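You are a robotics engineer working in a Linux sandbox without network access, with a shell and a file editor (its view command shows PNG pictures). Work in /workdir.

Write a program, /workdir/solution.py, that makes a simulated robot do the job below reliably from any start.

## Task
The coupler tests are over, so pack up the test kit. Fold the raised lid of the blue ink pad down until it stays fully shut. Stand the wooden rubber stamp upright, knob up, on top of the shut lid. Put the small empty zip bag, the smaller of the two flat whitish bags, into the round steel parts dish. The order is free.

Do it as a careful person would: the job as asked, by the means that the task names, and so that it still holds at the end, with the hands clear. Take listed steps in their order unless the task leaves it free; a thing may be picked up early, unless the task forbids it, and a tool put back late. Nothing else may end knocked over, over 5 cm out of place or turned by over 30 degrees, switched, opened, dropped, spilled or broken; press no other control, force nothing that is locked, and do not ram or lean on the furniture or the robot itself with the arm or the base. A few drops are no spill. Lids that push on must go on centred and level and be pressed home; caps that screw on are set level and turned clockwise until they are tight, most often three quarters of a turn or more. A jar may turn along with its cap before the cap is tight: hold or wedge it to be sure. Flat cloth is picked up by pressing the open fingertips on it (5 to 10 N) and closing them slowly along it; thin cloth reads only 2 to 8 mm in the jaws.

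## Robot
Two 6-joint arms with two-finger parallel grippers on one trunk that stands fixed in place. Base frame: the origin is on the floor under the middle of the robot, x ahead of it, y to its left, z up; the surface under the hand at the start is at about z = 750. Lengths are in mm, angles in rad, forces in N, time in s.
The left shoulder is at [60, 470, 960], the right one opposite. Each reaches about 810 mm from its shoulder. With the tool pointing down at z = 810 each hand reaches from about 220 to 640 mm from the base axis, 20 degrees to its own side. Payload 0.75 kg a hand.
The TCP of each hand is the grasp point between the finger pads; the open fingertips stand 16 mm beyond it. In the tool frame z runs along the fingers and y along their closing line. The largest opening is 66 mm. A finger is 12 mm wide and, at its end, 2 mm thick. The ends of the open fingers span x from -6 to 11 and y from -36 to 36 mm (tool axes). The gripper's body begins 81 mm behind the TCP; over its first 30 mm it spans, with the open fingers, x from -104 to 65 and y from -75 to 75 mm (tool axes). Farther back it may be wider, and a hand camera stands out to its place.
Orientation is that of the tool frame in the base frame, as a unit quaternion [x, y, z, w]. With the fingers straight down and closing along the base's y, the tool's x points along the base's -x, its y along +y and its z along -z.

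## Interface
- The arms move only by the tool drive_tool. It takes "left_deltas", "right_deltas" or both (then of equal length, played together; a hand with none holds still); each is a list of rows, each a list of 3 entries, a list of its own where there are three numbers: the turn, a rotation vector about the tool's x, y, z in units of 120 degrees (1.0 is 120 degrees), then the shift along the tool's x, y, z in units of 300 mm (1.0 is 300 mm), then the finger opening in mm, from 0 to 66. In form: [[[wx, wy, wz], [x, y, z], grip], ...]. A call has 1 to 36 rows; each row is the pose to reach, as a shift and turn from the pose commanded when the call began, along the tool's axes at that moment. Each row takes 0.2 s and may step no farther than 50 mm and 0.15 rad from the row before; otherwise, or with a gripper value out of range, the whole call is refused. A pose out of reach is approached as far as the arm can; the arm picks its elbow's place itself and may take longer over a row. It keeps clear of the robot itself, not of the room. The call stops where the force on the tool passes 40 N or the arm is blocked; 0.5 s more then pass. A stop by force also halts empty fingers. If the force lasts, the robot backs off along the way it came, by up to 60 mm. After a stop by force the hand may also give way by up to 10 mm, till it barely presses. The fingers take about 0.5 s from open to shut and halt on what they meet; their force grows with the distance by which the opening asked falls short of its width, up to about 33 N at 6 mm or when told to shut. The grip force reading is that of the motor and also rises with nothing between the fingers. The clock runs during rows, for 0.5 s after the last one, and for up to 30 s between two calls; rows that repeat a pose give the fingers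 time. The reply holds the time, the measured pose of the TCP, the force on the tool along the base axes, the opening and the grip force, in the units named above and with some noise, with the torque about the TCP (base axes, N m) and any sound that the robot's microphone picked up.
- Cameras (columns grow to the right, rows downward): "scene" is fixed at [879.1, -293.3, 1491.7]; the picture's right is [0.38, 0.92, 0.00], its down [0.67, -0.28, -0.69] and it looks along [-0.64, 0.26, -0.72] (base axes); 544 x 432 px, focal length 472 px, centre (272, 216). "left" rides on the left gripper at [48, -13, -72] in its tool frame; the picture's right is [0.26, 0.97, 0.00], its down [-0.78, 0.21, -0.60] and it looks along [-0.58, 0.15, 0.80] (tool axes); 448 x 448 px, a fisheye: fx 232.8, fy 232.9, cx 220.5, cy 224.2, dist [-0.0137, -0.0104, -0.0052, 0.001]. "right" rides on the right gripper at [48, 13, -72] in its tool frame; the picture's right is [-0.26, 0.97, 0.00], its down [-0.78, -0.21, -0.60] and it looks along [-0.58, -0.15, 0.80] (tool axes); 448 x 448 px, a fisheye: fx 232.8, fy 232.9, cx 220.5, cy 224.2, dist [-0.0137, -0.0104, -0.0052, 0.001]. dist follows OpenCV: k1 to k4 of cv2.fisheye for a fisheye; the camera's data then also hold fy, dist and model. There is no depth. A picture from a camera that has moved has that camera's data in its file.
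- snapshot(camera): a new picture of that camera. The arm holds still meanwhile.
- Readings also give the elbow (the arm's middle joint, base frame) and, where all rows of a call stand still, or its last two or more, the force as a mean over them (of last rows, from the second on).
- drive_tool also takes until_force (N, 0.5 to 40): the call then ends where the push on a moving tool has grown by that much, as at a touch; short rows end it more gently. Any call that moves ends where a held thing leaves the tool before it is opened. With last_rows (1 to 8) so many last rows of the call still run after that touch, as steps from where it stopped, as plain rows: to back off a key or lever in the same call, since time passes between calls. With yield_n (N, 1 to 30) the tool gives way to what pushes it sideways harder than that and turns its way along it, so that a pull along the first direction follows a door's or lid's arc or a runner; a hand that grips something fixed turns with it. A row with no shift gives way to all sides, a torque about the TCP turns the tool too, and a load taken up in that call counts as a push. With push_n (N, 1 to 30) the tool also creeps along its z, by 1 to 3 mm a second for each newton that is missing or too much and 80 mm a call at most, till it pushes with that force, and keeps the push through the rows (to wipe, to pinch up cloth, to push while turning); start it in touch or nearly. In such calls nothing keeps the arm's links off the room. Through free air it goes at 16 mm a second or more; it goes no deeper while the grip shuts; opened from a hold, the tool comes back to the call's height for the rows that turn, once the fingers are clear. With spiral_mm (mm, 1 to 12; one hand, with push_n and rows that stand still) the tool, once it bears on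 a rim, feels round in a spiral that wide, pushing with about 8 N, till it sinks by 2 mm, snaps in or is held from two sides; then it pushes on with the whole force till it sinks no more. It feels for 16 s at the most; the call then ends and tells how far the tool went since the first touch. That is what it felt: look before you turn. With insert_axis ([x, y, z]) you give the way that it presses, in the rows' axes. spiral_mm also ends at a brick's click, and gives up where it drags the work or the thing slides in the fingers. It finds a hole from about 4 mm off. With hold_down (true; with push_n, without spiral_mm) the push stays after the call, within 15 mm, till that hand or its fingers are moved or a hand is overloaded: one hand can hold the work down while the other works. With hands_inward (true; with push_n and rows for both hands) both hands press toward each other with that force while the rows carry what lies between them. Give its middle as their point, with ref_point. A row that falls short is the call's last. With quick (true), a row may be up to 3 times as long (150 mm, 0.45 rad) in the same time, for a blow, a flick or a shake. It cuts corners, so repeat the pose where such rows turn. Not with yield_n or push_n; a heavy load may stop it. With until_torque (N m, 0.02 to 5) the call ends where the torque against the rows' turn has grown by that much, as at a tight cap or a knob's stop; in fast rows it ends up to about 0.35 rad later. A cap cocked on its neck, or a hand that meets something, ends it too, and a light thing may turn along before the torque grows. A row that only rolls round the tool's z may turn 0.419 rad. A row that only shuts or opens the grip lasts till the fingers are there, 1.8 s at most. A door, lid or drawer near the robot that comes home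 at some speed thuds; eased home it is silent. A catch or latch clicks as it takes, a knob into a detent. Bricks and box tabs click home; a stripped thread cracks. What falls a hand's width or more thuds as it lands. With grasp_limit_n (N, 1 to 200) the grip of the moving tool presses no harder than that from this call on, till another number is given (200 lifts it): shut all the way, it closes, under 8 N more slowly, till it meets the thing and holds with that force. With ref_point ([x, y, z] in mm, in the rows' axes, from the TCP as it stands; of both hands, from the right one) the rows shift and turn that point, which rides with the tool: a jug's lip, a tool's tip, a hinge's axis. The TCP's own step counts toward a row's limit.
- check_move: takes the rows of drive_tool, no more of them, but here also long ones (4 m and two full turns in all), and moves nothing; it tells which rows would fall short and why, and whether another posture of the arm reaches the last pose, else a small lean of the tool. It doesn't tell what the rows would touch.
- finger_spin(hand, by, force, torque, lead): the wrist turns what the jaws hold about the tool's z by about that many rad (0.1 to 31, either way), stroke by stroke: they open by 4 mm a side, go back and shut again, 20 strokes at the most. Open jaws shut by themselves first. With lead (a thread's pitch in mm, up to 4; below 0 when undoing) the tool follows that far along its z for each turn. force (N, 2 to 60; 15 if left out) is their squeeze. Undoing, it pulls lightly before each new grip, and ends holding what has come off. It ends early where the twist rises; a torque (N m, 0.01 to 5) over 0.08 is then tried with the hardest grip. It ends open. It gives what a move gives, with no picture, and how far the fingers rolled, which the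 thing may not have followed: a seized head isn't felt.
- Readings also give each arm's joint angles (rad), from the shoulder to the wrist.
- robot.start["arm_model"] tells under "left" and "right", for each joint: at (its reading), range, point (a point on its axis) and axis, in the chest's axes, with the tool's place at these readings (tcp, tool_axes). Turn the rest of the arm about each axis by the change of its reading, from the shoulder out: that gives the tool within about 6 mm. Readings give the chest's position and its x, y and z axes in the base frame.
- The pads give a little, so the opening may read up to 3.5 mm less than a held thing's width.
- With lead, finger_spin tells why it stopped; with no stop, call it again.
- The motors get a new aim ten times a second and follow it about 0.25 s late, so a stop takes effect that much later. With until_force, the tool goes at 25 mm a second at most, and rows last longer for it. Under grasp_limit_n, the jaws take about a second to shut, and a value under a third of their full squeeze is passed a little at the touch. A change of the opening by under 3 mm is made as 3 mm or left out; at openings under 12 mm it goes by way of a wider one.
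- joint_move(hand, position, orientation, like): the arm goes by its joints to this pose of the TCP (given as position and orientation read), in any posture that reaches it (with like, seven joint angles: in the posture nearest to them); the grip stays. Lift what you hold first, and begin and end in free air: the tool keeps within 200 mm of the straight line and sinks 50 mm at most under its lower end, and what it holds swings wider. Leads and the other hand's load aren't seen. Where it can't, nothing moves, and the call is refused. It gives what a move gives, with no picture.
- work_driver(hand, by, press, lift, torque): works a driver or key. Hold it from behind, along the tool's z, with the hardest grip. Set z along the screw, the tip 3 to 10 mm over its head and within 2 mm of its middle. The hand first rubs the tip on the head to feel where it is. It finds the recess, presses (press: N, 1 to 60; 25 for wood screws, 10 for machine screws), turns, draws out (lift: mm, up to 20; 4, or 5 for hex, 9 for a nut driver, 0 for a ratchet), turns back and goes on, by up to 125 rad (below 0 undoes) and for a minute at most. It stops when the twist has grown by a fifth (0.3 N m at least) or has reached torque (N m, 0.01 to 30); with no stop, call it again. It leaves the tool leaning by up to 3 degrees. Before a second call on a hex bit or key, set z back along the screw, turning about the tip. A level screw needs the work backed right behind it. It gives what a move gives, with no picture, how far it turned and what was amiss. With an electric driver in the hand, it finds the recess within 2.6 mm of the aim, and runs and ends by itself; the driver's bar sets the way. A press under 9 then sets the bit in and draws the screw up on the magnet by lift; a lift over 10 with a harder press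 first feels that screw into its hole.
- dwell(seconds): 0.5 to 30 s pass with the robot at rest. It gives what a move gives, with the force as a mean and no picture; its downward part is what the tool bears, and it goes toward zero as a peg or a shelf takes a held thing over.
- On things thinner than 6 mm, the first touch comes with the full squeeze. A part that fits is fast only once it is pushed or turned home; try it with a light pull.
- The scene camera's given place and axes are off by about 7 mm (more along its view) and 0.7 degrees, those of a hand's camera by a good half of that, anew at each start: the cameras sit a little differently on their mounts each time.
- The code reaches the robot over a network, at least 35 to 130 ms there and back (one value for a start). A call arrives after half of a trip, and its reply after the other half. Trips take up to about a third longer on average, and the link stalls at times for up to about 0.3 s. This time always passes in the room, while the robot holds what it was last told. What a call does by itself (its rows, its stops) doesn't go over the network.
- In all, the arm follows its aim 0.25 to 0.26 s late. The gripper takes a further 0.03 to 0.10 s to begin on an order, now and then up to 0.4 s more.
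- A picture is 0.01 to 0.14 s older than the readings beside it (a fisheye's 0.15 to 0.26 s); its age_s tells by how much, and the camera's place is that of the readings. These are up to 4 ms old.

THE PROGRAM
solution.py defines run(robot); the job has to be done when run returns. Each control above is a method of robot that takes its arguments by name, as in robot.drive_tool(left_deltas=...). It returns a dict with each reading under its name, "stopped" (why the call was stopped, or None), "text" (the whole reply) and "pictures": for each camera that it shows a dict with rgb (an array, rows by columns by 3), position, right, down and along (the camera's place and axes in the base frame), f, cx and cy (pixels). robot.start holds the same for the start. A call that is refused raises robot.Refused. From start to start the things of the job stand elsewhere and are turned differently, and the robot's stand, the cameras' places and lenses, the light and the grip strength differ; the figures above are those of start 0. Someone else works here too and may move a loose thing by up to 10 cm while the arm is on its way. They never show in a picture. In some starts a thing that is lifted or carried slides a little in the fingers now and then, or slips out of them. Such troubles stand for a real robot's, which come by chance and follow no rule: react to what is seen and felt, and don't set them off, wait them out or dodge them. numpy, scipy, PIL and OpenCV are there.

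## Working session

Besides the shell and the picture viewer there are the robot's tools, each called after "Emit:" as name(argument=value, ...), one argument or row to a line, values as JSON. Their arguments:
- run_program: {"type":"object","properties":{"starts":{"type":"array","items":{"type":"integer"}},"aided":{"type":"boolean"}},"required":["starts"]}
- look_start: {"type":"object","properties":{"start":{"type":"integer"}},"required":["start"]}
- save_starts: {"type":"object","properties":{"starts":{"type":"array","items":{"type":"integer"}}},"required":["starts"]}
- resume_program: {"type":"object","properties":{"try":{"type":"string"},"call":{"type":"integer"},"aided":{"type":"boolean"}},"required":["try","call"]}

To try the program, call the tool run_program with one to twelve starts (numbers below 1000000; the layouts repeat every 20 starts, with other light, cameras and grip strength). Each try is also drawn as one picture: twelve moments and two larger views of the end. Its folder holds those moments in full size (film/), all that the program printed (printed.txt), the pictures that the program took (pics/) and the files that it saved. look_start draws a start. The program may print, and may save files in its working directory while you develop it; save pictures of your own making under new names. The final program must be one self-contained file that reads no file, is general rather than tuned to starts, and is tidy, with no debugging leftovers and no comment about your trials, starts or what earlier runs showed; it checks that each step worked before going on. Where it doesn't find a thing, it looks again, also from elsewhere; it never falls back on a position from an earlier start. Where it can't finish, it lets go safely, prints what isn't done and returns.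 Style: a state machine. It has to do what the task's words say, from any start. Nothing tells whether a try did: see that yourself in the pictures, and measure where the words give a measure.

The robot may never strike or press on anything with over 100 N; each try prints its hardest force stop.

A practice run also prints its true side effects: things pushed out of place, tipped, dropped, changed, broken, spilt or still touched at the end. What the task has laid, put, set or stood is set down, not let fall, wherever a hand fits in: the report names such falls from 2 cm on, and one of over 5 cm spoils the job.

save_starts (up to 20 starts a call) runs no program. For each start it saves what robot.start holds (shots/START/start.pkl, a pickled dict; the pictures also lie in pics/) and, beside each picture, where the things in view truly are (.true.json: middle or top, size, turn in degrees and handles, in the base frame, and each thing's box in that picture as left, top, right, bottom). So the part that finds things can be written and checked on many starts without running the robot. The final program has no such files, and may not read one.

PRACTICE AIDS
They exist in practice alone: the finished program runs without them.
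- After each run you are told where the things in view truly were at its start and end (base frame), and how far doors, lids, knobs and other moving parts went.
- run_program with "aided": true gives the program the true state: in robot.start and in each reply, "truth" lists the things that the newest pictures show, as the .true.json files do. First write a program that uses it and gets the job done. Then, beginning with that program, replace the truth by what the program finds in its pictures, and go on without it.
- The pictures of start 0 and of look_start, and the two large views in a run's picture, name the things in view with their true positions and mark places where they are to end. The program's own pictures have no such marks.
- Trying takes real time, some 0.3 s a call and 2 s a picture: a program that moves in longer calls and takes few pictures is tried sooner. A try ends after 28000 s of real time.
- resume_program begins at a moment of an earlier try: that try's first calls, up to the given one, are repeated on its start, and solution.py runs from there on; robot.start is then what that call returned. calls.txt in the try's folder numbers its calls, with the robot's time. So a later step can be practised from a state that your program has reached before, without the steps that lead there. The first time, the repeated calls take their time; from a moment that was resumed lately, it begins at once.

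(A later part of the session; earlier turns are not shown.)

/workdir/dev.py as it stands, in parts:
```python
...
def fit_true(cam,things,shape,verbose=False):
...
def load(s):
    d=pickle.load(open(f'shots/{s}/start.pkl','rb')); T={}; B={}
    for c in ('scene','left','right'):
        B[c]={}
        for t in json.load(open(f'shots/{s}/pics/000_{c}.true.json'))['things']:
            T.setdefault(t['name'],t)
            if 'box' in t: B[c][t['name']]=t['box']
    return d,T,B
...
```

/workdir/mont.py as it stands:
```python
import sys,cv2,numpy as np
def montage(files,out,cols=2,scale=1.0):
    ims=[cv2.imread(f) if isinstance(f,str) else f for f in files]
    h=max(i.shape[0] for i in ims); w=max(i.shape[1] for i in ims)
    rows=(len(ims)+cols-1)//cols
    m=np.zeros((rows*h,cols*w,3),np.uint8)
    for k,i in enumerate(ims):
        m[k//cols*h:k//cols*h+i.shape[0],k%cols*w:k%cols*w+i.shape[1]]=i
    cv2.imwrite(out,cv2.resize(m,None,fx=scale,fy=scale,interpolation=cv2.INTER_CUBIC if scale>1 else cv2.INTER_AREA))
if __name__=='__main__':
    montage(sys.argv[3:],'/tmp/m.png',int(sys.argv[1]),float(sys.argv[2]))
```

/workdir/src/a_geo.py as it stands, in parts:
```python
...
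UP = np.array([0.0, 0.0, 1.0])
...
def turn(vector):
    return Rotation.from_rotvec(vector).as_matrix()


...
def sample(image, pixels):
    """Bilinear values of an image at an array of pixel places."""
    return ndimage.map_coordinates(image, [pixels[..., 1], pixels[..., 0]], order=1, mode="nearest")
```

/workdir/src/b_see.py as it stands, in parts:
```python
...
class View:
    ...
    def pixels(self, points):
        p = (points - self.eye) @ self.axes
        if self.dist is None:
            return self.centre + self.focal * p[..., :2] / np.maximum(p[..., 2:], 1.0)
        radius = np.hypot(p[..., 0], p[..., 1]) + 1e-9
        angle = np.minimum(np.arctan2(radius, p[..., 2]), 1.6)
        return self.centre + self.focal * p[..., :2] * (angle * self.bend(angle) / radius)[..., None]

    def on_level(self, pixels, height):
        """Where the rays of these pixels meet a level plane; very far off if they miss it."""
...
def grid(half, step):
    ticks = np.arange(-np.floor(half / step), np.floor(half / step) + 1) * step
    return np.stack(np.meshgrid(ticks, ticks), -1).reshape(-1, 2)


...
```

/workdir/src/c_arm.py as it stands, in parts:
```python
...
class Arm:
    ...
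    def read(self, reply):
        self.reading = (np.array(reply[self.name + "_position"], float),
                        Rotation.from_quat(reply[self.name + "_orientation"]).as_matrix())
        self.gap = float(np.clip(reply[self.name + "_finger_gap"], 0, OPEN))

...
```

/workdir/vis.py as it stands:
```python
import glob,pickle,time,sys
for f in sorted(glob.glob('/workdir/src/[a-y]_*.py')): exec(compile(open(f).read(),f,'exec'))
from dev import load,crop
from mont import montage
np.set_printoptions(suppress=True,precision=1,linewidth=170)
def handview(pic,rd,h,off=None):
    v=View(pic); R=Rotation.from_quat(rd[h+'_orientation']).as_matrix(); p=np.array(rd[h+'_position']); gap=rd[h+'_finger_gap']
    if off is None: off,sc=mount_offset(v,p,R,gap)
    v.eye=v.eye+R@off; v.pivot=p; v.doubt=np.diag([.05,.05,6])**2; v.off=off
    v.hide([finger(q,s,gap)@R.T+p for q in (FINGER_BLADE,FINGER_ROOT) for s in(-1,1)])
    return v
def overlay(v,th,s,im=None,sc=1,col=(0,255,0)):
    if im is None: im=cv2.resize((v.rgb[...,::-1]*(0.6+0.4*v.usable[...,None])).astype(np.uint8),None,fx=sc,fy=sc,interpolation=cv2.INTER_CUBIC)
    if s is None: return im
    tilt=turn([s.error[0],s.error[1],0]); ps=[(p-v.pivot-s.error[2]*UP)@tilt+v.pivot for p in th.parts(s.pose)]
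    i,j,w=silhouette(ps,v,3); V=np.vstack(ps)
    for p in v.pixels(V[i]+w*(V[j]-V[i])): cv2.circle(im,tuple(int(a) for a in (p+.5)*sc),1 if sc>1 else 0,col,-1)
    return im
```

```bash
cd /workdir && for s in 2 13 26; do echo == $s; cat runs/009_start$s/out.txt | cut -c1-175; done; python3 mont.py 7 0.5 $(for s in 2 13 26; do ls runs/009_start$s/pics/*right.png | tail -n +4 | grep -v XXX | head -21; done)
```

```text
== 2
lean 0.4188790204786391
look [ 567.7 -128.9  889.9] lag [ 3.1 -1.2  0.8] gap 40.0 0.1 F [-15.41, -9.95, 0.51] [613.0, -102.0, 754.0] 754.0 1.0 []
look [ 595.6 -110.9  817.7] lag [ 2.3 -1.2 -0. ] gap 40.0 0.0 F [-18.13, -11.7, 2.67] [613.0, -102.0, 754.0] 754.0 1.0 []
near [ 614.5 -101.7  782.4] lag [ 1.8 -2.2  4.7] gap 40.0 0.0 F [0.2, 0.6, -0.4] [613.0, -102.0, 754.0] 754.0 1.0 []
near [ 615.6 -101.6  777.8] lag [ 0.9 -0.5 -0.6] gap 40.0 0.0 F [-22.6, -15.5, 4.2] [613.0, -102.0, 753.0] 753.0 1.0 []
down [ 616.2 -101.   775.6] lag [ 0.3 -1.1 -1.4] gap 40.0 0.1 F [-7.92, -5.21, 3.94] [613.0, -102.0, 753.0] 753.0 1.0 []
down [ 616.5 -100.5  775. ] lag [ 0.  -1.6 -3.8] gap 40.0 0.2 F [-22.99, -15.09, 5.46] [613.0, -101.0, 753.0] 753.0 1.0 []
down [617.4 -99.9 774.8] lag [-0.9 -2.2 -6.6] gap 40.0 0.0 F [-7.0, -4.84, 6.51] [614.0, -101.0, 753.0] 753.0 1.0 []
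down [617.9 -99.7 774.6] lag [-1.4 -2.4 -9.4] gap 40.0 0.1 F [-7.28, -5.11, 7.74] [614.0, -100.0, 753.0] 753.0 1.0 []
down [618.4 -99.4 774.3] lag [ -1.9  -2.7 -12.1] gap 40.0 0.1 F [-12.63, -8.37, 9.69] [615.0, -100.0, 753.0] 753.0 1.0 []
down [619.2 -98.8 774.3] lag [ -2.7  -3.3 -15.1] gap 40.0 0.2 F [-21.0, -14.68, 11.78] [615.0, -100.0, 753.0] 753.0 1.0 []
down [619.6 -98.6 774.2] lag [ -3.1  -3.5 -18. ] gap 40.0 0.0 F [-17.71, -12.27, 13.86] [616.0, -99.0, 753.0] 753.0 1.0 []
shut [621.2 -99.1 773.8] lag [ -4.7  -3.  -17.6] gap 30.0 0.0 F [4.95, 2.47, 14.03] [615.0, -96.0, 753.0] 753.0 1.0 []
shut [ 622.2 -100.1  773.6] lag [ -5.7  -2.  -17.4] gap 20.2 0.6 F [-2.23, -2.52, 12.59] [614.0, -92.0, 753.0] 753.0 1.0 []
shut [ 622.8 -101.1  773.2] lag [ -6.3  -1.  -17. ] gap 12.3 0.9 F [-6.78, -6.0, 10.59] [614.0, -90.0, 753.0] 753.0 1.0 []
shut [ 622.8 -101.   773. ] lag [ -6.3  -1.1 -16.8] gap 0.0 23.3 F [-17.89, -12.93, 10.07] [613.0, -87.0, 753.0] 754.0 1.0 []
lift [ 605.9 -106.5  808.3] lag [ 2.1  1.2 22. ] gap 0.0 23.5 F [23.66, 14.7, -6.44] [602.0, -90.0, 754.0] 755.0 1.0 []
carry [ 420.2 -327.4  811.5] lag [-0.2 -2.6  8.5] gap 0.0 24.4 F [11.15, 4.53, -7.05] [602.0, -90.0, 754.0] 755.0 1.0 []
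drop [ 419.8 -328.2  811.2] lag [ 0.2 -1.8  8.8] gap 40.0 0.0 F [11.96, 5.19, -6.46] [602.0, -90.0, 754.0] 755.0 1.0 []
up [ 417.5 -328.8  909.1] lag [ 2.5 -1.2 10.9] gap 40.0 0.1 F [0.62, 0.84, -8.09] [602.0, -90.0, 754.0] 755.0 1.0 []
lean 0.4188790204786391
look [ 559.4 -119.6  889.1] lag [ 1.1  0.5 -1.9] gap 40.0 0.1 F [-14.35, -10.21, 0.96] [602.0, -90.0, 754.0] 755.0 1.0 []
look [ 586.2 -101.6  816.3] lag [ 0.9  1.2 -2.1] gap 40.0 0.0 F [-16.28, -11.94, 2.98] [602.0, -90.0, 754.0] 755.0 1.0 []
near [603.9 -87.4 782.9] lag [ 0.8 -0.2 -2.6] gap 40.0 0.1 F [-22.9, -16.0, 4.1] [602.0, -90.0, 754.0] 755.0 1.0 []
near [603.9 -87.4 774.9] lag [-1.1 -6.7 -4.1] gap 39.8 0.1 F [22.0, 16.8, 3.2] [603.0, -90.0, 753.0] 755.0 1.0 []
down [603.9 -87.4 774.8] lag [-1.1 -6.7 -7. ] gap 39.8 0.0 F [20.01, 15.35, 4.82] [603.0, -90.0, 753.0] 755.0 1.0 []
down [604.  -87.4 774.9] lag [ -1.2  -6.7 -10.1] gap 39.8 0.0 F [9.56, 7.66, 6.64] [603.0, -90.0, 753.0] 755.0 1.0 []
down [604.1 -87.3 774.8] lag [ -1.3  -6.8 -13. ] gap 39.8 0.0 F [4.5, 4.23, 9.2] [603.0, -90.0, 753.0] 755.0 1.0 []
down [604.3 -87.2 774.6] lag [ -1.5  -6.9 -15.8] gap 39.8 0.1 F [8.05, 6.79, 11.29] [603.0, -90.0, 754.0] 755.0 1.0 []
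down [605.2 -86.6 774.6] lag [ -2.4  -7.5 -18.8] gap 39.8 0.1 F [2.38, 2.46, 11.51] [605.0, -90.0, 754.0] 757.0 1.0 []
down [606.  -86.4 774.6] lag [ -3.2  -7.7 -21.8] gap 39.8 0.1 F [-1.25, -0.06, 12.7] [606.0, -89.0, 754.0] 757.0 1.0 []
down [606.3 -86.3 774.4] lag [ -3.5  -7.8 -24.6] gap 39.8 0.1 F [-15.9, -9.52, 15.9] [606.0, -89.0, 754.0] 756.0 1.0 []
shut [608.4 -87.6 774. ] lag [ -5.6  -6.5 -24.2] gap 29.7 0.0 F [-19.13, -12.97, 14.85] [606.0, -86.0, 754.0] 756.0 1.0 []
shut [609.6 -89.4 773.6] lag [ -6.8  -4.7 -23.8] gap 19.6 0.0 F [-6.04, -4.61, 14.78] [604.0, -84.0, 754.0] 756.0 1.0 []
shut [609.8 -89.6 773.4] lag [ -7.   -4.5 -23.6] gap 12.3 0.1 F [-14.3, -11.46, 13.24] [604.0, -85.0, 755.0] 759.0 1.0 []
shut [610.6 -90.  773.4] lag [ -7.8  -4.1 -23.6] gap 0.0 22.8 F [-11.19, -8.9, 12.95] [604.0, -84.0, 756.0] 761.0 0.96 []
lift [594.6 -96.3 804.9] lag [ 2.5  2.9 21.9] gap 0.0 22.2 F [20.01, 13.36, -6.95] [594.0, -88.0, 755.0] 760.0 0.98 []
carry [ 324.3 -214.2  854.2] lag [-2.3 -0.8  5.8] gap 0.0 22.9 F [9.38, 7.87, -5.78] [594.0, -88.0, 755.0] 760.0 0.98 []
low [ 322.1 -213.8  790.4] lag [-2.7 -3.5 -6.8] gap 0.0 23.0 F [3.0, 1.7, 5.9] [594.0, -88.0, 755.0] 760.0 0.98 []
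open [ 321.1 -213.7  789.1] lag [-1.7 -3.6 -5.5] gap 8.1 0.0 F [0.77, 0.66, 4.94] [594.0, -88.0, 755.0] 760.0 0.98 []
open [ 321.1 -214.1  788.9] lag [-1.7 -3.2 -5.3] gap 16.0 0.0 F [2.15, 0.95, 4.32] [594.0, -88.0, 755.0] 760.0 0.98 []
open [ 320.8 -213.7  788.8] lag [-1.4 -3.6 -5.2] gap 28.0 0.0 F [0.9, 1.15, 4.71] [594.0, -88.0, 755.0] 760.0 0.98 []
open [ 321.1 -214.1  788.6] lag [-1.7 -3.2 -5. ] gap 44.0 0.0 F [-0.93, -1.41, 4.39] [594.0, -88.0, 755.0] 760.0 0.98 []
up [ 318.3 -216.7  836.6] lag [3.7 1.7 7.4] gap 44.0 0.0 F [-0.11, -0.61, -9.14] [594.0, -88.0, 755.0] 760.0 0.98 []
up [ 319.7 -215.7  906.5] lag [2.3 0.7 7.5] gap 44.0 0.0 F [-0.17, 1.09, -8.2] [594.0, -88.0, 755.0] 760.0 0.98 []
== 13
lean 0.5235987755982988
look [ 603.7 -182.2  886.2] lag [ 2.  -0.  -1.5] gap 40.0 0.0 F [-18.03, -9.14, 0.73] [663.0, -152.0, 754.0] 754.0 1.0 []
look [ 640.4 -162.9  817.6] lag [ 0.7 -0.7 -2.2] gap 40.0 0.2 F [-21.47, -11.28, 3.13] [663.0, -152.0, 754.0] 754.0 1.0 []
near [ 663.3 -150.6  785.9] lag [ 0.6 -2.  -2. ] gap 40.0 0.1 F [-29.4, -15.1, 3.1] [663.0, -152.0, 754.0] 754.0 1.0 []
near [ 662.6 -151.2  777.5] lag [ 1.2 -2.6 -1.4] gap 40.0 0.0 F [-18.9, -8.5, 4.8] [663.0, -152.0, 754.0] 754.0 1.0 []
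down [ 663.5 -151.2  776.9] lag [ 0.3 -2.6 -3.8] gap 40.0 0.0 F [-11.08, -5.29, 4.88] [663.0, -152.0, 754.0] 754.0 1.0 []
down [ 663.4 -151.   773.7] lag [ 0.4 -2.8 -3.6] gap 40.0 0.1 F [-10.78, -5.25, 5.57] [663.0, -152.0, 753.0] 753.0 1.0 []
down [ 663.3 -151.4  770.6] lag [ 0.5 -2.4 -3.5] gap 40.0 0.1 F [-12.51, -6.5, 5.73] [663.0, -152.0, 753.0] 753.0 1.0 []
down [ 663.3 -151.   768.4] lag [ 0.5 -2.8 -4.3] gap 40.0 0.0 F [-16.26, -8.93, 6.15] [663.0, -151.0, 753.0] 753.0 1.0 []
down [ 664.2 -151.   768.2] lag [-0.4 -2.8 -7.1] gap 40.0 0.1 F [-16.0, -8.15, 8.06] [664.0, -151.0, 753.0] 753.0 1.0 []
down [ 664.9 -150.4  768. ] lag [-1.1 -3.4 -9.9] gap 40.0 0.2 F [-19.67, -10.52, 10.07] [665.0, -151.0, 753.0] 753.0 1.0 []
down [ 665.8 -150.1  768. ] lag [ -2.   -3.7 -12.9] gap 40.0 0.1 F [-19.8, -9.95, 10.63] [666.0, -150.0, 753.0] 753.0 1.0 []
shut [ 667.1 -150.4  767.9] lag [ -3.3  -3.4 -12.8] gap 30.2 0.9 F [-25.8, -14.0, 10.4] [665.0, -149.0, 756.0] 765.0 0.96 []
shut [ 667.4 -149.9  768. ] lag [ -3.6  -3.9 -12.9] gap 19.8 0.0 F [-17.56, -9.51, 9.9] [664.0, -147.0, 757.0] 770.0 0.78 []
shut [ 668.  -150.7  768. ] lag [ -4.2  -3.1 -12.9] gap 12.0 0.8 F [-15.57, -8.81, 9.37] [664.0, -147.0, 758.0] 773.0 0.62 []
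shut [ 668.1 -150.7  767.9] lag [ -4.3  -3.1 -12.8] gap 1.6 28.9 F [-0.9, -1.01, 8.62] [664.0, -146.0, 758.0] 774.0 0.52 []
lift [ 651.5 -157.1  805.2] lag [ 2.9  0.5 24.2] gap 1.6 29.0 F [29.15, 14.62, -7.42] [648.0, -153.0, 793.0] 810.0 0.49 []
carry [ 430.3 -101.2  804.1] lag [-0.3  1.2 15.9] gap 1.6 29.3 F [17.35, 16.58, -7.06] [421.0, -100.0, 791.0] 806.0 0.45 []
drop [ 430.4 -101.4  804.3] lag [-0.4  1.4 15.7] gap 39.6 0.0 F [-0.68, -1.39, 0.09] [432.0, -111.0, 756.0] 769.0 0.63 []
up [ 428.8 -101.8  900.5] lag [ 1.2  1.8 19.5] gap 39.6 0.0 F [-0.97, -0.39, -8.48] [432.0, -111.0, 756.0] 769.0 0.64 []
lean 0.0
look [ 436.4 -106.5  890.8] lag [-1.2 -1.4  5.2] gap 39.6 0.0 F [13.01, 13.66, 1.9] [432.0, -111.0, 756.0] 769.0 0.64 []
look [ 437.5 -106.3  823.2] lag [-2.3 -1.6 -7.2] gap 39.6 0.1 F [2.9, 2.22, 5.7] [432.0, -111.0, 756.0] 769.0 0.64 []
near [ 431.8 -105.9  779.8] lag [ 1.8 -1.2 -0.7] gap 39.6 0.0 F [-13.9, -14.6, 2.3] [426.0, -111.0, 756.0] 770.0 0.62 []
near [ 435.7 -107.4  771.9] lag [ 1.4 -1.7 -4.1] gap 39.6 0.0 F [-12.5, -10.4, 4.7] [426.0, -110.0, 756.0] 770.0 0.62 []
down [ 436.3 -107.8  768.4] lag [ 0.8 -1.3 -3.6] gap 39.6 0.0 F [-13.16, -11.89, 4.69] [426.0, -110.0, 756.0] 770.0 0.62 []
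down [ 436.3 -107.7  765.7] lag [ 0.8 -1.4 -3.9] gap 39.6 0.0 F [-13.17, -12.04, 5.42] [426.0, -110.0, 756.0] 769.0 0.62 []
down [ 436.6 -107.6  765.7] lag [ 0.5 -1.5 -6.9] gap 39.6 0.1 F [-13.9, -12.7, 8.99] [426.0, -110.0, 756.0] 770.0 0.63 []
down [ 436.8 -107.5  765.7] lag [ 0.3 -1.6 -9.9] gap 39.6 0.0 F [-16.31, -15.01, 12.74] [426.0, -110.0, 756.0] 770.0 0.62 []
down [ 437.  -107.3  765.3] lag [  0.1  -1.8 -12.5] gap 39.4 0.1 F [-6.98, -5.81, 16.08] [426.0, -110.0, 756.0] 769.0 0.63 []
down [ 437.2 -107.2  765.4] lag [ -0.1  -1.9 -15.6] gap 39.6 0.0 F [-15.07, -13.63, 20.16] [426.0, -110.0, 756.0] 770.0 0.62 []
down [ 437.4 -107.2  765.3] lag [ -0.3  -1.9 -18.5] gap 39.6 0.0 F [-18.27, -16.16, 24.69] [426.0, -110.0, 756.0] 769.0 0.62 []
shut [ 440.9 -110.9  765.6] lag [ -3.8   1.8 -18.8] gap 28.6 1.2 F [-18.22, -19.64, 25.39] [430.0, -114.0, 756.0] 769.0 0.61 []
shut [ 442.4 -111.7  765.5] lag [ -5.3   2.6 -18.7] gap 20.8 6.4 F [-13.13, -15.5, 24.67] [431.0, -115.0, 757.0] 768.0 0.54 []
shut [ 442.9 -110.9  765.4] lag [ -5.8   1.8 -18.6] gap 13.2 7.0 F [-7.12, -10.67, 24.29] [431.0, -114.0, 758.0] 770.0 0.45 []
shut [ 443.6 -110.4  765.5] lag [ -6.5   1.3 -18.7] gap 4.8 6.5 F [-10.5, -13.64, 22.92] [431.0, -112.0, 758.0] 770.0 0.34 []
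lift [ 431.  -112.7  805.5] lag [ 4.2  4.8 20.5] gap 1.6 28.7 F [-0.94, -1.67, -8.76] [418.0, -115.0, 798.0] 811.0 0.31 []
carry [ 369.6 -241.2  852.8] lag [-0.6 -0.8  7.2] gap 1.6 28.9 F [12.88, 10.66, -3.84] [357.0, -242.0, 845.0] 857.0 0.31 []
low [ 367.8 -242.7  787.9] lag [-2.1 -2.1 -2.6] gap 1.6 28.7 F [-0.2, -1.0, 1.4] [356.0, -243.0, 779.0] 791.0 0.3 []
open [ 367.5 -242.8  787.7] lag [-1.8 -2.  -2.4] gap 7.0 0.1 F [2.97, 1.44, 1.97] [355.0, -244.0, 777.0] 790.0 0.38 []
open [ 366.9 -242.7  787.6] lag [-1.2 -2.1 -2.3] gap 16.0 0.0 F [1.34, 1.4, 0.16] [356.0, -244.0, 772.0] 784.0 0.57 []
open [ 367.4 -243.2  787.6] lag [-1.7 -1.6 -2.3] gap 28.0 0.0 F [-1.06, -1.3, -0.38] [356.0, -244.0, 772.0] 785.0 0.56 []
open [ 367.4 -242.7  787.7] lag [-1.7 -2.1 -2.4] gap 44.0 0.0 F [1.77, 1.79, 0.22] [356.0, -244.0, 772.0] 785.0 0.56 []
up [ 364.7 -244.   832.7] lag [ 4.3  2.  11.3] gap 44.0 0.0 F [-1.96, -0.93, -9.98] [356.0, -244.0, 772.0] 785.0 0.56 []
up [ 364.9 -243.6  904. ] lag [ 4.1  1.6 10. ] gap 44.0 0.0 F [-0.69, -0.14, -9.56] [356.0, -244.0, 772.0] 785.0 0.56 []
== 26
lean 0.3141592653589793
look [ 582.8 -171.4  899.2] lag [-1.1  1.4 -3.9] gap 40.0 0.1 F [-20.19, -11.84, -1.07] [613.0, -152.0, 754.0] 754.0 1.0 []
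look [ 605.3 -158.1  821.4] lag [-2.1  0.4 -2.2] gap 40.0 0.1 F [-23.16, -13.0, 2.01] [613.0, -152.0, 754.0] 754.0 1.0 []
near [ 617.4 -148.5  785.7] lag [-2.9 -2.1 -4.3] gap 40.0 0.1 F [10.8, 5.9, 4.0] [613.0, -152.0, 754.0] 754.0 1.0 []
near [ 616.3 -149.4  779. ] lag [-2.6 -2.7 -5.6] gap 40.0 0.1 F [9.0, 5.4, 4.4] [613.0, -152.0, 754.0] 754.0 1.0 []
down [ 616.6 -149.2  777.1] lag [-2.9 -2.9 -6.7] gap 40.0 0.1 F [4.98, 3.52, 5.13] [613.0, -152.0, 753.0] 753.0 1.0 []
down [ 615.7 -149.8  773.4] lag [-2.  -2.3 -6. ] gap 40.0 0.1 F [-3.54, -1.57, 4.94] [613.0, -152.0, 753.0] 753.0 1.0 []
down [ 616.5 -149.6  771.7] lag [-2.8 -2.5 -7.3] gap 40.0 0.0 F [-8.25, -4.03, 5.87] [610.0, -153.0, 753.0] 753.0 1.0 []
down [ 617.3 -149.3  770.8] lag [-3.6 -2.8 -9.4] gap 39.8 0.0 F [9.68, 6.28, 7.83] [609.0, -153.0, 753.0] 753.0 1.0 []
down [ 617.4 -149.3  770.8] lag [ -3.7  -2.8 -12.4] gap 39.8 0.1 F [-6.62, -3.6, 9.59] [608.0, -153.0, 753.0] 753.0 1.0 []
down [ 618.1 -148.8  770.6] lag [ -4.4  -3.3 -15.2] gap 40.0 0.1 F [-11.64, -6.36, 11.59] [608.0, -153.0, 753.0] 753.0 1.0 []
down [ 618.7 -148.5  770.7] lag [ -5.   -3.6 -18.3] gap 39.8 0.0 F [-2.29, -1.5, 14.19] [609.0, -152.0, 753.0] 753.0 1.0 []
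shut [ 618.5 -146.1  770.3] lag [ -4.8  -6.  -17.9] gap 29.9 0.1 F [5.47, 4.02, 13.97] [611.0, -154.0, 753.0] 753.0 1.0 []
shut [ 617.5 -144.   770.2] lag [ -3.8  -8.1 -17.8] gap 20.3 1.0 F [1.07, 2.13, 12.46] [613.0, -156.0, 753.0] 753.0 1.0 []
shut [ 617.1 -143.1  770.2] lag [ -3.4  -9.  -17.8] gap 10.9 1.5 F [0.97, 2.61, 11.55] [614.0, -157.0, 754.0] 757.0 1.0 []
shut [ 618.5 -144.   770.4] lag [ -4.8  -8.1 -18. ] gap 0.0 18.9 F [2.05, 3.42, 11.83] [614.0, -154.0, 757.0] 771.0 0.88 []
lift [ 604.9 -155.6  803.6] lag [ 6.3  2.6 27.1] gap 0.0 19.1 F [-2.26, -1.17, -8.81] [606.0, -164.0, 756.0] 763.0 0.94 []
carry [ 420.6 -325.9  814. ] lag [-0.6 -4.1  6. ] gap 0.0 19.0 F [14.51, 6.14, -5.54] [606.0, -164.0, 756.0] 763.0 0.94 []
drop [ 420.5 -326.3  814.4] lag [-0.5 -3.7  5.6] gap 40.0 0.1 F [15.28, 6.46, -5.49] [606.0, -164.0, 756.0] 763.0 0.94 []
up [ 417.5 -329.7  909.7] lag [ 2.5 -0.3 10.3] gap 40.0 0.1 F [-1.33, 0.29, -9.3] [606.0, -164.0, 756.0] 763.0 0.94 []
lean 0.24434609527920614
look [ 585.7 -179.1  898.1] lag [-2.5  2.3 -4.1] gap 40.0 0.0 F [-22.85, -12.77, -3.29] [606.0, -164.0, 756.0] 763.0 0.94 []
look [ 600.7 -170.3  818.9] lag [-0.6  3.  -2.6] gap 40.0 0.0 F [-24.75, -13.85, 1.19] [606.0, -164.0, 756.0] 763.0 0.94 []
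near [ 609.  -162.3  777.6] lag [2.2 0.5 6.9] gap 40.0 0.2 F [-16.8, -7.9, 0.6] [606.0, -164.0, 756.0] 762.0 0.98 []
near [ 611.  -161.3  770.8] lag [-2.5 -1.9 -2.7] gap 39.8 0.1 F [24.6, 13.3, 5.7] [606.0, -164.0, 756.0] 763.0 0.98 []
down [ 611.1 -161.3  770.7] lag [-2.6 -1.9 -5.6] gap 39.8 0.2 F [21.86, 12.4, 8.02] [606.0, -164.0, 756.0] 763.0 0.98 []
down [ 611.1 -161.3  770.8] lag [-2.6 -1.9 -8.7] gap 39.8 0.1 F [-0.24, -0.83, 8.8] [606.0, -164.0, 756.0] 763.0 0.98 []
down [ 611.1 -161.3  770.8] lag [ -2.6  -1.9 -11.7] gap 39.8 0.0 F [-2.3, -1.92, 11.16] [606.0, -164.0, 756.0] 763.0 0.98 []
down [ 611.3 -161.2  770.7] lag [ -2.8  -2.  -14.6] gap 39.8 0.1 F [-5.92, -3.3, 13.89] [606.0, -164.0, 756.0] 763.0 0.98 []
down [ 611.4 -161.1  770.7] lag [ -2.9  -2.1 -17.6] gap 39.8 0.0 F [-12.29, -7.74, 16.37] [606.0, -164.0, 756.0] 763.0 0.98 []
down [ 611.5 -161.   770.4] lag [ -3.   -2.2 -20.3] gap 39.8 0.0 F [7.91, 3.77, 20.73] [606.0, -164.0, 756.0] 763.0 0.99 []
down [ 611.6 -161.   770.4] lag [ -3.1  -2.2 -23.3] gap 39.8 0.0 F [-2.06, -1.76, 22.98] [606.0, -164.0, 756.0] 763.0 0.98 []
shut [ 609.5 -157.4  770.1] lag [ -1.   -5.8 -23. ] gap 29.9 0.9 F [-9.4, -4.58, 21.51] [606.0, -164.0, 756.0] 762.0 0.99 []
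shut [ 607.2 -152.7  769.9] lag [  1.3 -10.5 -22.8] gap 18.5 2.0 F [-21.72, -9.63, 21.0] [605.0, -162.0, 756.0] 763.0 0.95 []
shut [ 607.9 -150.9  769.7] lag [  0.6 -12.3 -22.6] gap 11.7 3.9 F [-17.28, -5.68, 20.22] [603.0, -158.0, 756.0] 763.0 0.89 []
shut [ 609.8 -151.3  769.9] lag [ -1.3 -11.9 -22.8] gap 2.6 3.6 F [-16.83, -5.42, 16.69] [606.0, -157.0, 757.0] 764.0 0.7 []
lift [ 601.2 -166.2  800.8] lag [ 5.2  2.4 26.4] gap 1.6 24.6 F [5.7, 2.92, -7.76] [598.0, -172.0, 782.0] 793.0 0.63 []
carry [ 294.  -338.9  858.1] lag [-4.  -3.1  1.9] gap 1.6 24.3 F [11.98, 5.66, -3.88] [288.0, -349.0, 840.0] 854.0 0.58 []
low [ 289.3 -342.6  789.1] lag [-4.5 -3.5 -5.5] gap 1.6 24.4 F [3.3, 2.8, 6.8] [283.0, -351.0, 773.0] 784.0 0.64 []
open [ 288.6 -342.7  788.6] lag [-3.8 -3.4 -5. ] gap 7.0 0.1 F [2.63, 2.43, 6.64] [280.0, -354.0, 768.0] 774.0 0.76 []
open [ 288.4 -342.9  788.4] lag [-3.6 -3.2 -4.8] gap 16.1 0.0 F [1.8, 1.93, 5.04] [280.0, -354.0, 769.0] 774.0 0.76 []
open [ 288.1 -343.   788.3] lag [-3.3 -3.1 -4.7] gap 28.1 0.1 F [-0.17, 0.3, 4.89] [280.0, -354.0, 769.0] 774.0 0.76 []
open [ 287.9 -343.3  787.8] lag [-3.1 -2.8 -4.2] gap 43.9 0.1 F [-2.37, -0.51, 4.84] [280.0, -354.0, 769.0] 774.0 0.76 []
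up [ 286.4 -345.6  839.5] lag [3.6 3.6 4.5] gap 43.9 0.0 F [-1.97, 0.12, -11.53] [280.0, -354.0, 769.0] 774.0 0.76 []
up [ 288.  -344.6  908.6] lag [2.  2.6 5.4] gap 43.9 0.0 F [-0.51, 0.39, -10.05] [280.0, -354.0, 769.0] 774.0 0.76 []
```

View /tmp/m.png

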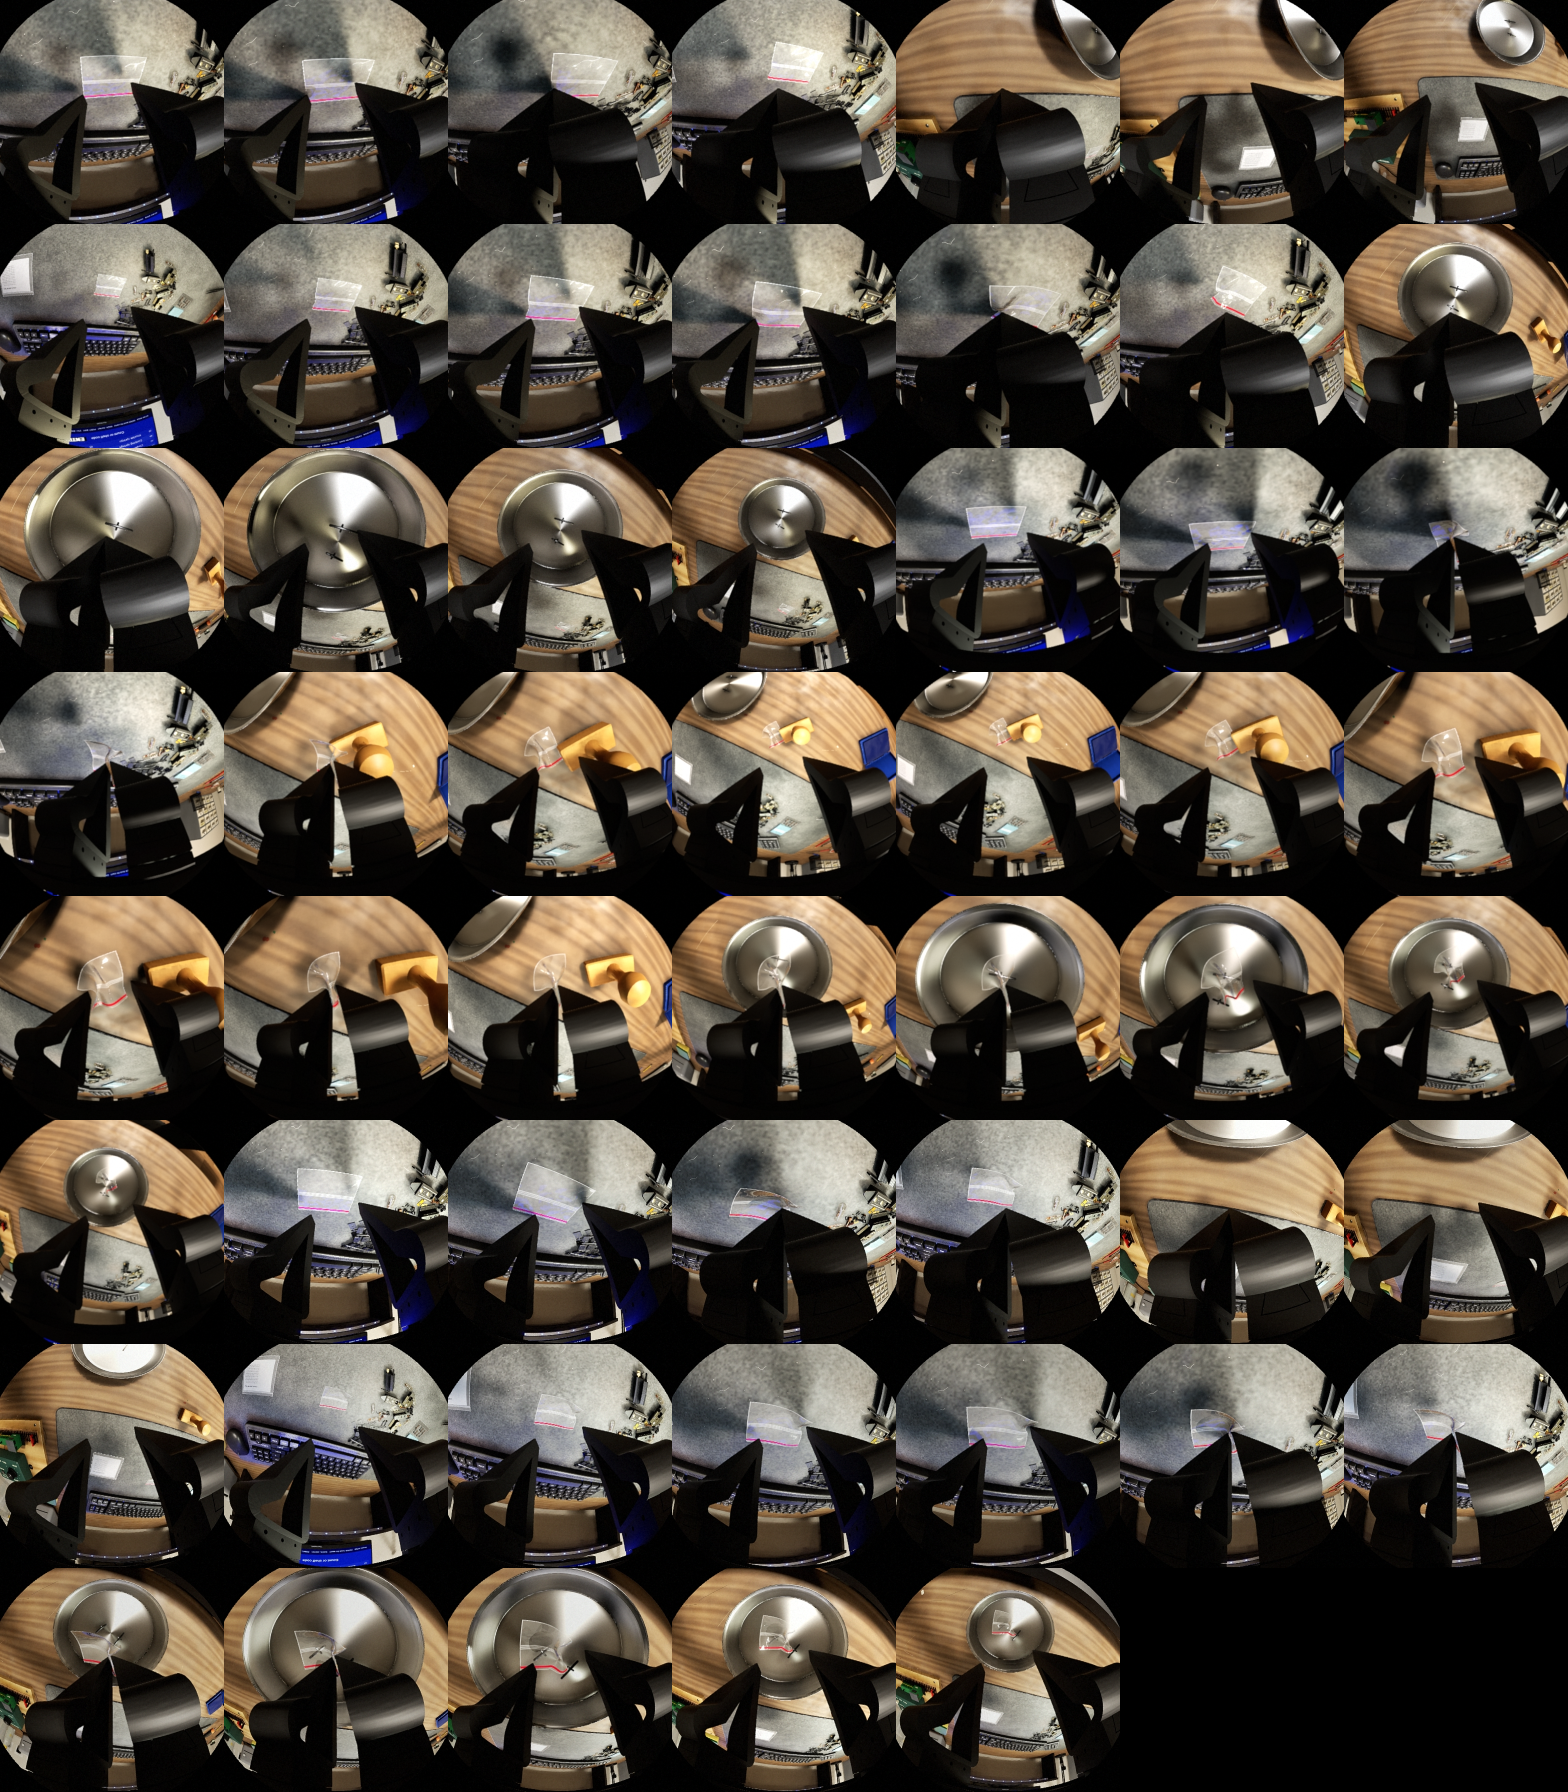

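```bash
cd /workdir && cat > t10.py <<'EOF'
exec(open('vis.py').read())
from dev import fit_true
for run in sys.argv[1:]:
  L=pickle.load(open(f'runs/{run}/log.pkl','rb')); rd=L[0][2]; print(run)
  for k,(n,kw,r) in enumerate(L):
    if n=='drive_tool': rd=r
    if n!='snapshot' or kw['camera']!='right' or rd['right_position'][0]<500: continue
    pic=r['pictures']['right']
    things=[t for t in r['truth'] if 'bag' not in t['name'] or t.get('top_z',0)<755]
    Rt,tt,x,res=fit_true(pic,things,(448,448))
    R=Rotation.from_quat(rd['right_orientation']).as_matrix(); Rtrue=turn(x[:3])@R
    print(k,np.array(rd['right_position']),'gap',rd['right_finger_gap'],'n',len(res),'rms',np.median(abs(res)).round(1),'rot',np.degrees(x[:3]),'dt',x[3:],'y-axis slope read/true',np.degrees([R[2,1],Rtrue[2,1]]))
EOF
python3 t10.py 009_start2 009_start13 009_start26
```

```text
009_start2
2 [ 567.7 -128.9  889.9] gap 40.0 n 0 rms nan rot [0. 0. 0.] dt [0. 0. 0.] y-axis slope read/true [0.2 0.2]
4 [ 595.6 -110.9  817.7] gap 40.0 n 0 rms nan rot [0. 0. 0.] dt [0. 0. 0.] y-axis slope read/true [0.2 0.2]
9 [ 614.5 -101.7  782.4] gap 40.0 n 0 rms nan rot [0. 0. 0.] dt [0. 0. 0.] y-axis slope read/true [0.4 0.4]
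19 [619.6 -98.6 774.2] gap 40.0 n 0 rms nan rot [0. 0. 0.] dt [0. 0. 0.] y-axis slope read/true [0.4 0.4]
24 [ 622.8 -101.   773. ] gap 0.0 n 0 rms nan rot [0. 0. 0.] dt [0. 0. 0.] y-axis slope read/true [0.4 0.4]
26 [ 605.9 -106.5  808.3] gap 0.0 n 0 rms nan rot [0. 0. 0.] dt [0. 0. 0.] y-axis slope read/true [0.6 0.6]
35 [ 559.4 -119.6  889.1] gap 40.0 n 0 rms nan rot [0. 0. 0.] dt [0. 0. 0.] y-axis slope read/true [0.7 0.7]
37 [ 586.2 -101.6  816.3] gap 40.0 n 0 rms nan rot [0. 0. 0.] dt [0. 0. 0.] y-axis slope read/true [0.6 0.6]
39 [603.9 -87.4 782.9] gap 40.0 n 0 rms nan rot [0. 0. 0.] dt [0. 0. 0.] y-axis slope read/true [0.5 0.5]
51 [606.3 -86.3 774.4] gap 39.8 n 0 rms nan rot [0. 0. 0.] dt [0. 0. 0.] y-axis slope read/true [0.4 0.4]
56 [610.6 -90.  773.4] gap 0.0 n 0 rms nan rot [0. 0. 0.] dt [0. 0. 0.] y-axis slope read/true [0.3 0.3]
58 [594.6 -96.3 804.9] gap 0.0 n 0 rms nan rot [0. 0. 0.] dt [0. 0. 0.] y-axis slope read/true [0.5 0.5]
009_start13
2 [ 603.7 -182.2  886.2] gap 40.0 n 0 rms nan rot [0. 0. 0.] dt [0. 0. 0.] y-axis slope read/true [0.4 0.4]
4 [ 640.4 -162.9  817.6] gap 40.0 n 0 rms nan rot [0. 0. 0.] dt [0. 0. 0.] y-axis slope read/true [0.3 0.3]
6 [ 663.3 -150.6  785.9] gap 40.0 n 0 rms nan rot [0. 0. 0.] dt [0. 0. 0.] y-axis slope read/true [0.3 0.3]
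15 [ 665.8 -150.1  768. ] gap 40.0 n 0 rms nan rot [0. 0. 0.] dt [0. 0. 0.] y-axis slope read/true [0.3 0.3]
20 [ 668.1 -150.7  767.9] gap 1.6 n 0 rms nan rot [0. 0. 0.] dt [0. 0. 0.] y-axis slope read/true [0.4 0.4]
22 [ 651.5 -157.1  805.2] gap 1.6 n 0 rms nan rot [0. 0. 0.] dt [0. 0. 0.] y-axis slope read/true [0.4 0.4]
009_start26
2 [ 582.8 -171.4  899.2] gap 40.0 n 0 rms nan rot [0. 0. 0.] dt [0. 0. 0.] y-axis slope read/true [-0.2 -0.2]
4 [ 605.3 -158.1  821.4] gap 40.0 n 0 rms nan rot [0. 0. 0.] dt [0. 0. 0.] y-axis slope read/true [-0.1 -0.1]
9 [ 617.4 -148.5  785.7] gap 40.0 n 0 rms nan rot [0. 0. 0.] dt [0. 0. 0.] y-axis slope read/true [-0.2 -0.2]
18 [ 618.7 -148.5  770.7] gap 39.8 n 0 rms nan rot [0. 0. 0.] dt [0. 0. 0.] y-axis slope read/true [-0.2 -0.2]
23 [ 618.5 -144.   770.4] gap 0.0 n 0 rms nan rot [0. 0. 0.] dt [0. 0. 0.] y-axis slope read/true [0. 0.]
25 [ 604.9 -155.6  803.6] gap 0.0 n 0 rms nan rot [0. 0. 0.] dt [0. 0. 0.] y-axis slope read/true [-0.2 -0.2]
34 [ 585.7 -179.1  898.1] gap 40.0 n 0 rms nan rot [0. 0. 0.] dt [0. 0. 0.] y-axis slope read/true [-0.1 -0.1]
36 [ 600.7 -170.3  818.9] gap 40.0 n 0 rms nan rot [0. 0. 0.] dt [0. 0. 0.] y-axis slope read/true [-0.2 -0.2]
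41 [ 609.  -162.3  777.6] gap 40.0 n 0 rms nan rot [0. 0. 0.] dt [0. 0. 0.] y-axis slope read/true [-0.1 -0.1]
53 [ 611.6 -161.   770.4] gap 39.8 n 0 rms nan rot [0. 0. 0.] dt [0. 0. 0.] y-axis slope read/true [-0.2 -0.2]
58 [ 609.8 -151.3  769.9] gap 2.6 n 0 rms nan rot [0. 0. 0.] dt [0. 0. 0.] y-axis slope read/true [0.1 0.1]
60 [ 601.2 -166.2  800.8] gap 1.6 n 0 rms nan rot [0. 0. 0.] dt [0. 0. 0.] y-axis slope read/true [-0. -0.]
numpy/_core/fromnumeric.py:3860: RuntimeWarning: Mean of empty slice.
  return _methods._mean(a, axis=axis, dtype=dtype,
numpy/_core/_methods.py:144: RuntimeWarning: invalid value encountered in scalar divide
  ret = ret.dtype.type(ret / rcount)
```

```bash
cd /workdir && python3 -c "
import pickle
L=pickle.load(open('runs/009_start2/log.pkl','rb'))
r=L[2][2]; print(r.keys(), r['pictures']['right'].keys())
for t in r['truth'][:5]: print(t)
"; ls runs/009_start2/pics | head
```

```text
dict_keys(['stopped', 'text', 'taken', 'truth', 'pictures']) dict_keys(['position', 'right', 'down', 'along', 'f', 'cx', 'cy', 'fy', 'dist', 'model', 'age_s', 'rgb'])
{'name': 'ink pad lid', 'centre': [309.0, 148.0, 790.0], 'handles': [[318.0, 144.0, 823.0]], 'moves': 'turns', 'axis': [0.38, 0.93, 0.0], 'pivot': [291.0, 155.0, 759.0], 'now': 110.5, 'shut_open': [0.0, 178.0]}
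{'name': 'rubber stamp', 'centre': [304.0, -24.0, 788.0], 'size': [60.0, 28.0, 76.0], 'yaw': 71.0, 'tilt': 0, 'foot_top_z': [750.0, 826.0]}
{'name': 'ink pad', 'centre': [258.0, 169.0, 757.0], 'size': [110.0, 70.0, 14.0], 'yaw': -112.0, 'tilt': 0, 'foot_top_z': [750.0, 764.0]}
{'name': 'zip bag', 'centre': [613.0, -102.0, 754.0], 'corners': [[639.0, -124.0, 754.0], [632.0, -72.0, 753.0], [586.0, -79.0, 753.0], [594.0, -131.0, 754.0]], 'top_z': 754.0, 'own_corners': [[586.0, -79.0, 753.0], [594.0, -131.0, 754.0], [639.0, -124.0, 754.0], [632.0, -72.0, 753.0]], 'lies_open': 1.0}
{'name': 'dish', 'top': [322.0, -215.0, 764.0], 'size': [94.0, 94.0], 'yaw': -120.0}
000_left.json
000_left.png
000_right.json
000_right.png
000_scene.json
000_scene.png
002_right.json
002_right.png
004_right.json
004_right.png
```

```bash
cd /workdir && cat > t11.py <<'EOF'
exec(open('vis.py').read())
import copy
def moved(v,rot,shift):
    w=copy.copy(v); E=turn(rot); w.axes=E@v.axes; w.eye=v.pivot+E@(v.eye-v.pivot)+shift; return w
def plan(v,P):
    px=v.pixels(P).astype(np.float32); g=np.log(v.rgb.mean(2)+10)
    im=cv2.remap(g,px[...,0],px[...,1],cv2.INTER_CUBIC); ok=cv2.remap(v.usable,px[...,0],px[...,1],cv2.INTER_LINEAR)
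    hp=cv2.GaussianBlur(im,(0,0),1.2)-cv2.GaussianBlur(im,(0,0),5)
    hp/=np.sqrt(cv2.GaussianBlur(hp*hp,(0,0),10))+0.003
    return np.clip(128+40*hp,0,255).astype(np.uint8),cv2.erode(ok,np.ones((25,25)))>0.99,px
def level(A,B,c,z=753.2,loose=3.):
    x=np.zeros(9); cell=0.6
    P=np.concatenate([grid(90,cell),],0); n=int(np.sqrt(len(P))); P=np.pad(P,((0,0),(0,1))).reshape(n,n,3)+[c[0],c[1],z]
    def cams(x): return moved(A,np.r_[x[:2],0]+x[3:6],x[6:9]+x[2]*UP),moved(B,np.r_[x[:2],0],x[2]*UP)
    for it in range(3):
        a,b=cams(x); ia,oa,pa=plan(a,P); ib,ob,pb=plan(b,P)
        pts=(grid(n/2-14,10)+n/2).astype(np.float32); pts=pts[(oa&ob)[pts[:,1].astype(int),pts[:,0].astype(int)]]
        q,st,err=cv2.calcOpticalFlowPyrLK(ia,ib,pts,None,winSize=(25,25),maxLevel=2 if it==0 else 0)
        ok=(st.ravel()>0)&(err.ravel()<np.percentile(err,70))
        ua=np.stack([sample(pa[...,k],pts[ok]) for k in(0,1)],-1).astype(float); ub=np.stack([sample(pb[...,k],q[ok]) for k in(0,1)],-1).astype(float)
        sig=np.array([.06,.06,6,.02,.02,.02,loose,loose,1])
        def res(v):
            a,b=cams(v*sig); return np.r_[((a.on_level(ua,z)-b.on_level(ub,z))[:,:2]).ravel()/0.3,v*.5]
        s=least_squares(res,x/sig,loss='cauchy'); x=s.x*sig
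    return x,ok.sum(),np.median(abs(s.fun[:-9]))*.3,(ia,ib)
if __name__=='__main__':
  ims=[]
  for run in sys.argv[1:]:
    L=pickle.load(open(f'runs/{run}/log.pkl','rb')); rd=L[0][2]; print(run)
    off=handview(rd['pictures']['right'],rd,'right').off; prev=None
    for k,(n,kw,r) in enumerate(L):
        if n=='drive_tool': rd=r
        if n!='snapshot' or kw['camera']!='right': continue
        if rd['right_position'][0]<500 or rd['right_finger_gap']<30: prev=None; continue
        v=handview(r['pictures']['right'],rd,'right',off); c=[t for t in r['truth'] if t['name']=='zip bag'][0]['centre']
        R=Rotation.from_quat(rd['right_orientation']).as_matrix()
        if prev is not None:
            x,n,m,im=level(prev,v,c); ims+=im
            Rt=turn(np.r_[x[:2],0])@R
            print(k,np.array(rd['right_position']),n,round(m,2),'tilt',np.degrees(x[:2]),'dz',x[2].round(1),'drot',np.degrees(x[3:6]),'dt',x[6:],'slope',np.degrees(Rt[2,1]).round(1))
        prev=v
  montage(ims[:12],'/tmp/m.png',4,1)
EOF
python3 t11.py 009_start2 009_start13 009_start26
```

```text
009_start2
4 [ 595.6 -110.9  817.7] 98 0.0 tilt [ 0.2 -0.5] dz -108.1 drot [-0.2  0.1 -0.2] dt [ 27.9  17.4 -72.4] slope 0.1
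9 [ 614.5 -101.7  782.4] 291 1.53 tilt [-0.  0.] dz 0.0 drot [-0.  0. -0.] dt [-0. -0.  0.] slope 0.4
19 [619.6 -98.6 774.2] 70 0.0 tilt [ 0.3 -0.7] dz -63.2 drot [ 0.  -0.3 -0.2] dt [ 4.3  2.7 -9.4] slope 0.2
37 [ 586.2 -101.6  816.3] 82 0.0 tilt [ 0.2 -0.5] dz -106.6 drot [-0.2  0.1 -0.2] dt [ 26.6  17.7 -73.3] slope 0.5
39 [603.9 -87.4 782.9] 52 0.0 tilt [ 0.3 -0.7] dz -72.5 drot [-0.2  0.  -0.2] dt [ 18.2  13.4 -33.9] slope 0.4
51 [606.3 -86.3 774.4] 63 0.0 tilt [ 0.3 -0.7] dz -61.7 drot [ 0.3 -0.5  0.1] dt [  1.3   0.1 -10.1] slope 0.3
009_start13
4 [ 640.4 -162.9  817.6] 417 2.37 tilt [ 0. -0.] dz -0.0 drot [ 0. -0.  0.] dt [ 0.  0. -0.] slope 0.3
6 [ 663.3 -150.6  785.9] 41 0.0 tilt [ 0.2 -0.9] dz -71.7 drot [-0.2 -0.1 -0.4] dt [ 22.7  11.2 -32.5] slope 0.1
15 [ 665.8 -150.1  768. ] 26 0.0 tilt [ 0.4 -1.2] dz -52.3 drot [ 0.1 -0.2 -0. ] dt [  2.2   0.7 -18.6] slope 0.1
009_start26
4 [ 605.3 -158.1  821.4] 88 0.0 tilt [ 0.1 -0.4] dz -120.3 drot [-0.3  0.1 -0.3] dt [ 22.3  12.5 -78. ] slope -0.2
9 [ 617.4 -148.5  785.7] 38 0.0 tilt [ 0.1 -0.6] dz -83.6 drot [-0.3  0.2 -0.3] dt [ 11.9   8.3 -36.9] slope -0.3
18 [ 618.7 -148.5  770.7] 241 0.65 tilt [0. 0.] dz -0.0 drot [0. 0. 0.] dt [0. 0. 0.] slope -0.2
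36 [ 600.7 -170.3  818.9] 63 0.0 tilt [ 0.2 -0.4] dz -122.7 drot [-0.4  0.2 -0.3] dt [ 15.2   7.9 -79. ] slope -0.2
41 [ 609.  -162.3  777.6] 12 0.0 tilt [ 0.2 -0.6] dz -81.6 drot [-0.4  0.3 -0.3] dt [  8.4   7.3 -41.4] slope -0.2
53 [ 611.6 -161.   770.4] 27 0.0 tilt [ 0.1 -0.5] dz -72.5 drot [ 0.2 -0.4  0.1] dt [ 1.7 -0.  -8.7] slope -0.4Traceback (most recent call last):
  File "/workdir/t11.py", line 42, in <module>
    montage(ims[:12],'/tmp/m.png',4,1)
    ~~~~~~~^^^^^^^^^^^^^^^^^^^^^^^^^^^
  File "/workdir/mont.py", line 8, in montage
    m[k//cols*h:k//cols*h+i.shape[0],k%cols*w:k%cols*w+i.shape[1]]=i
    ~^^^^^^^^^^^^^^^^^^^^^^^^^^^^^^^^^^^^^^^^^^^^^^^^^^^^^^^^^^^^^
ValueError: could not broadcast input array from shape (301,301) into shape (301,301,3)
```

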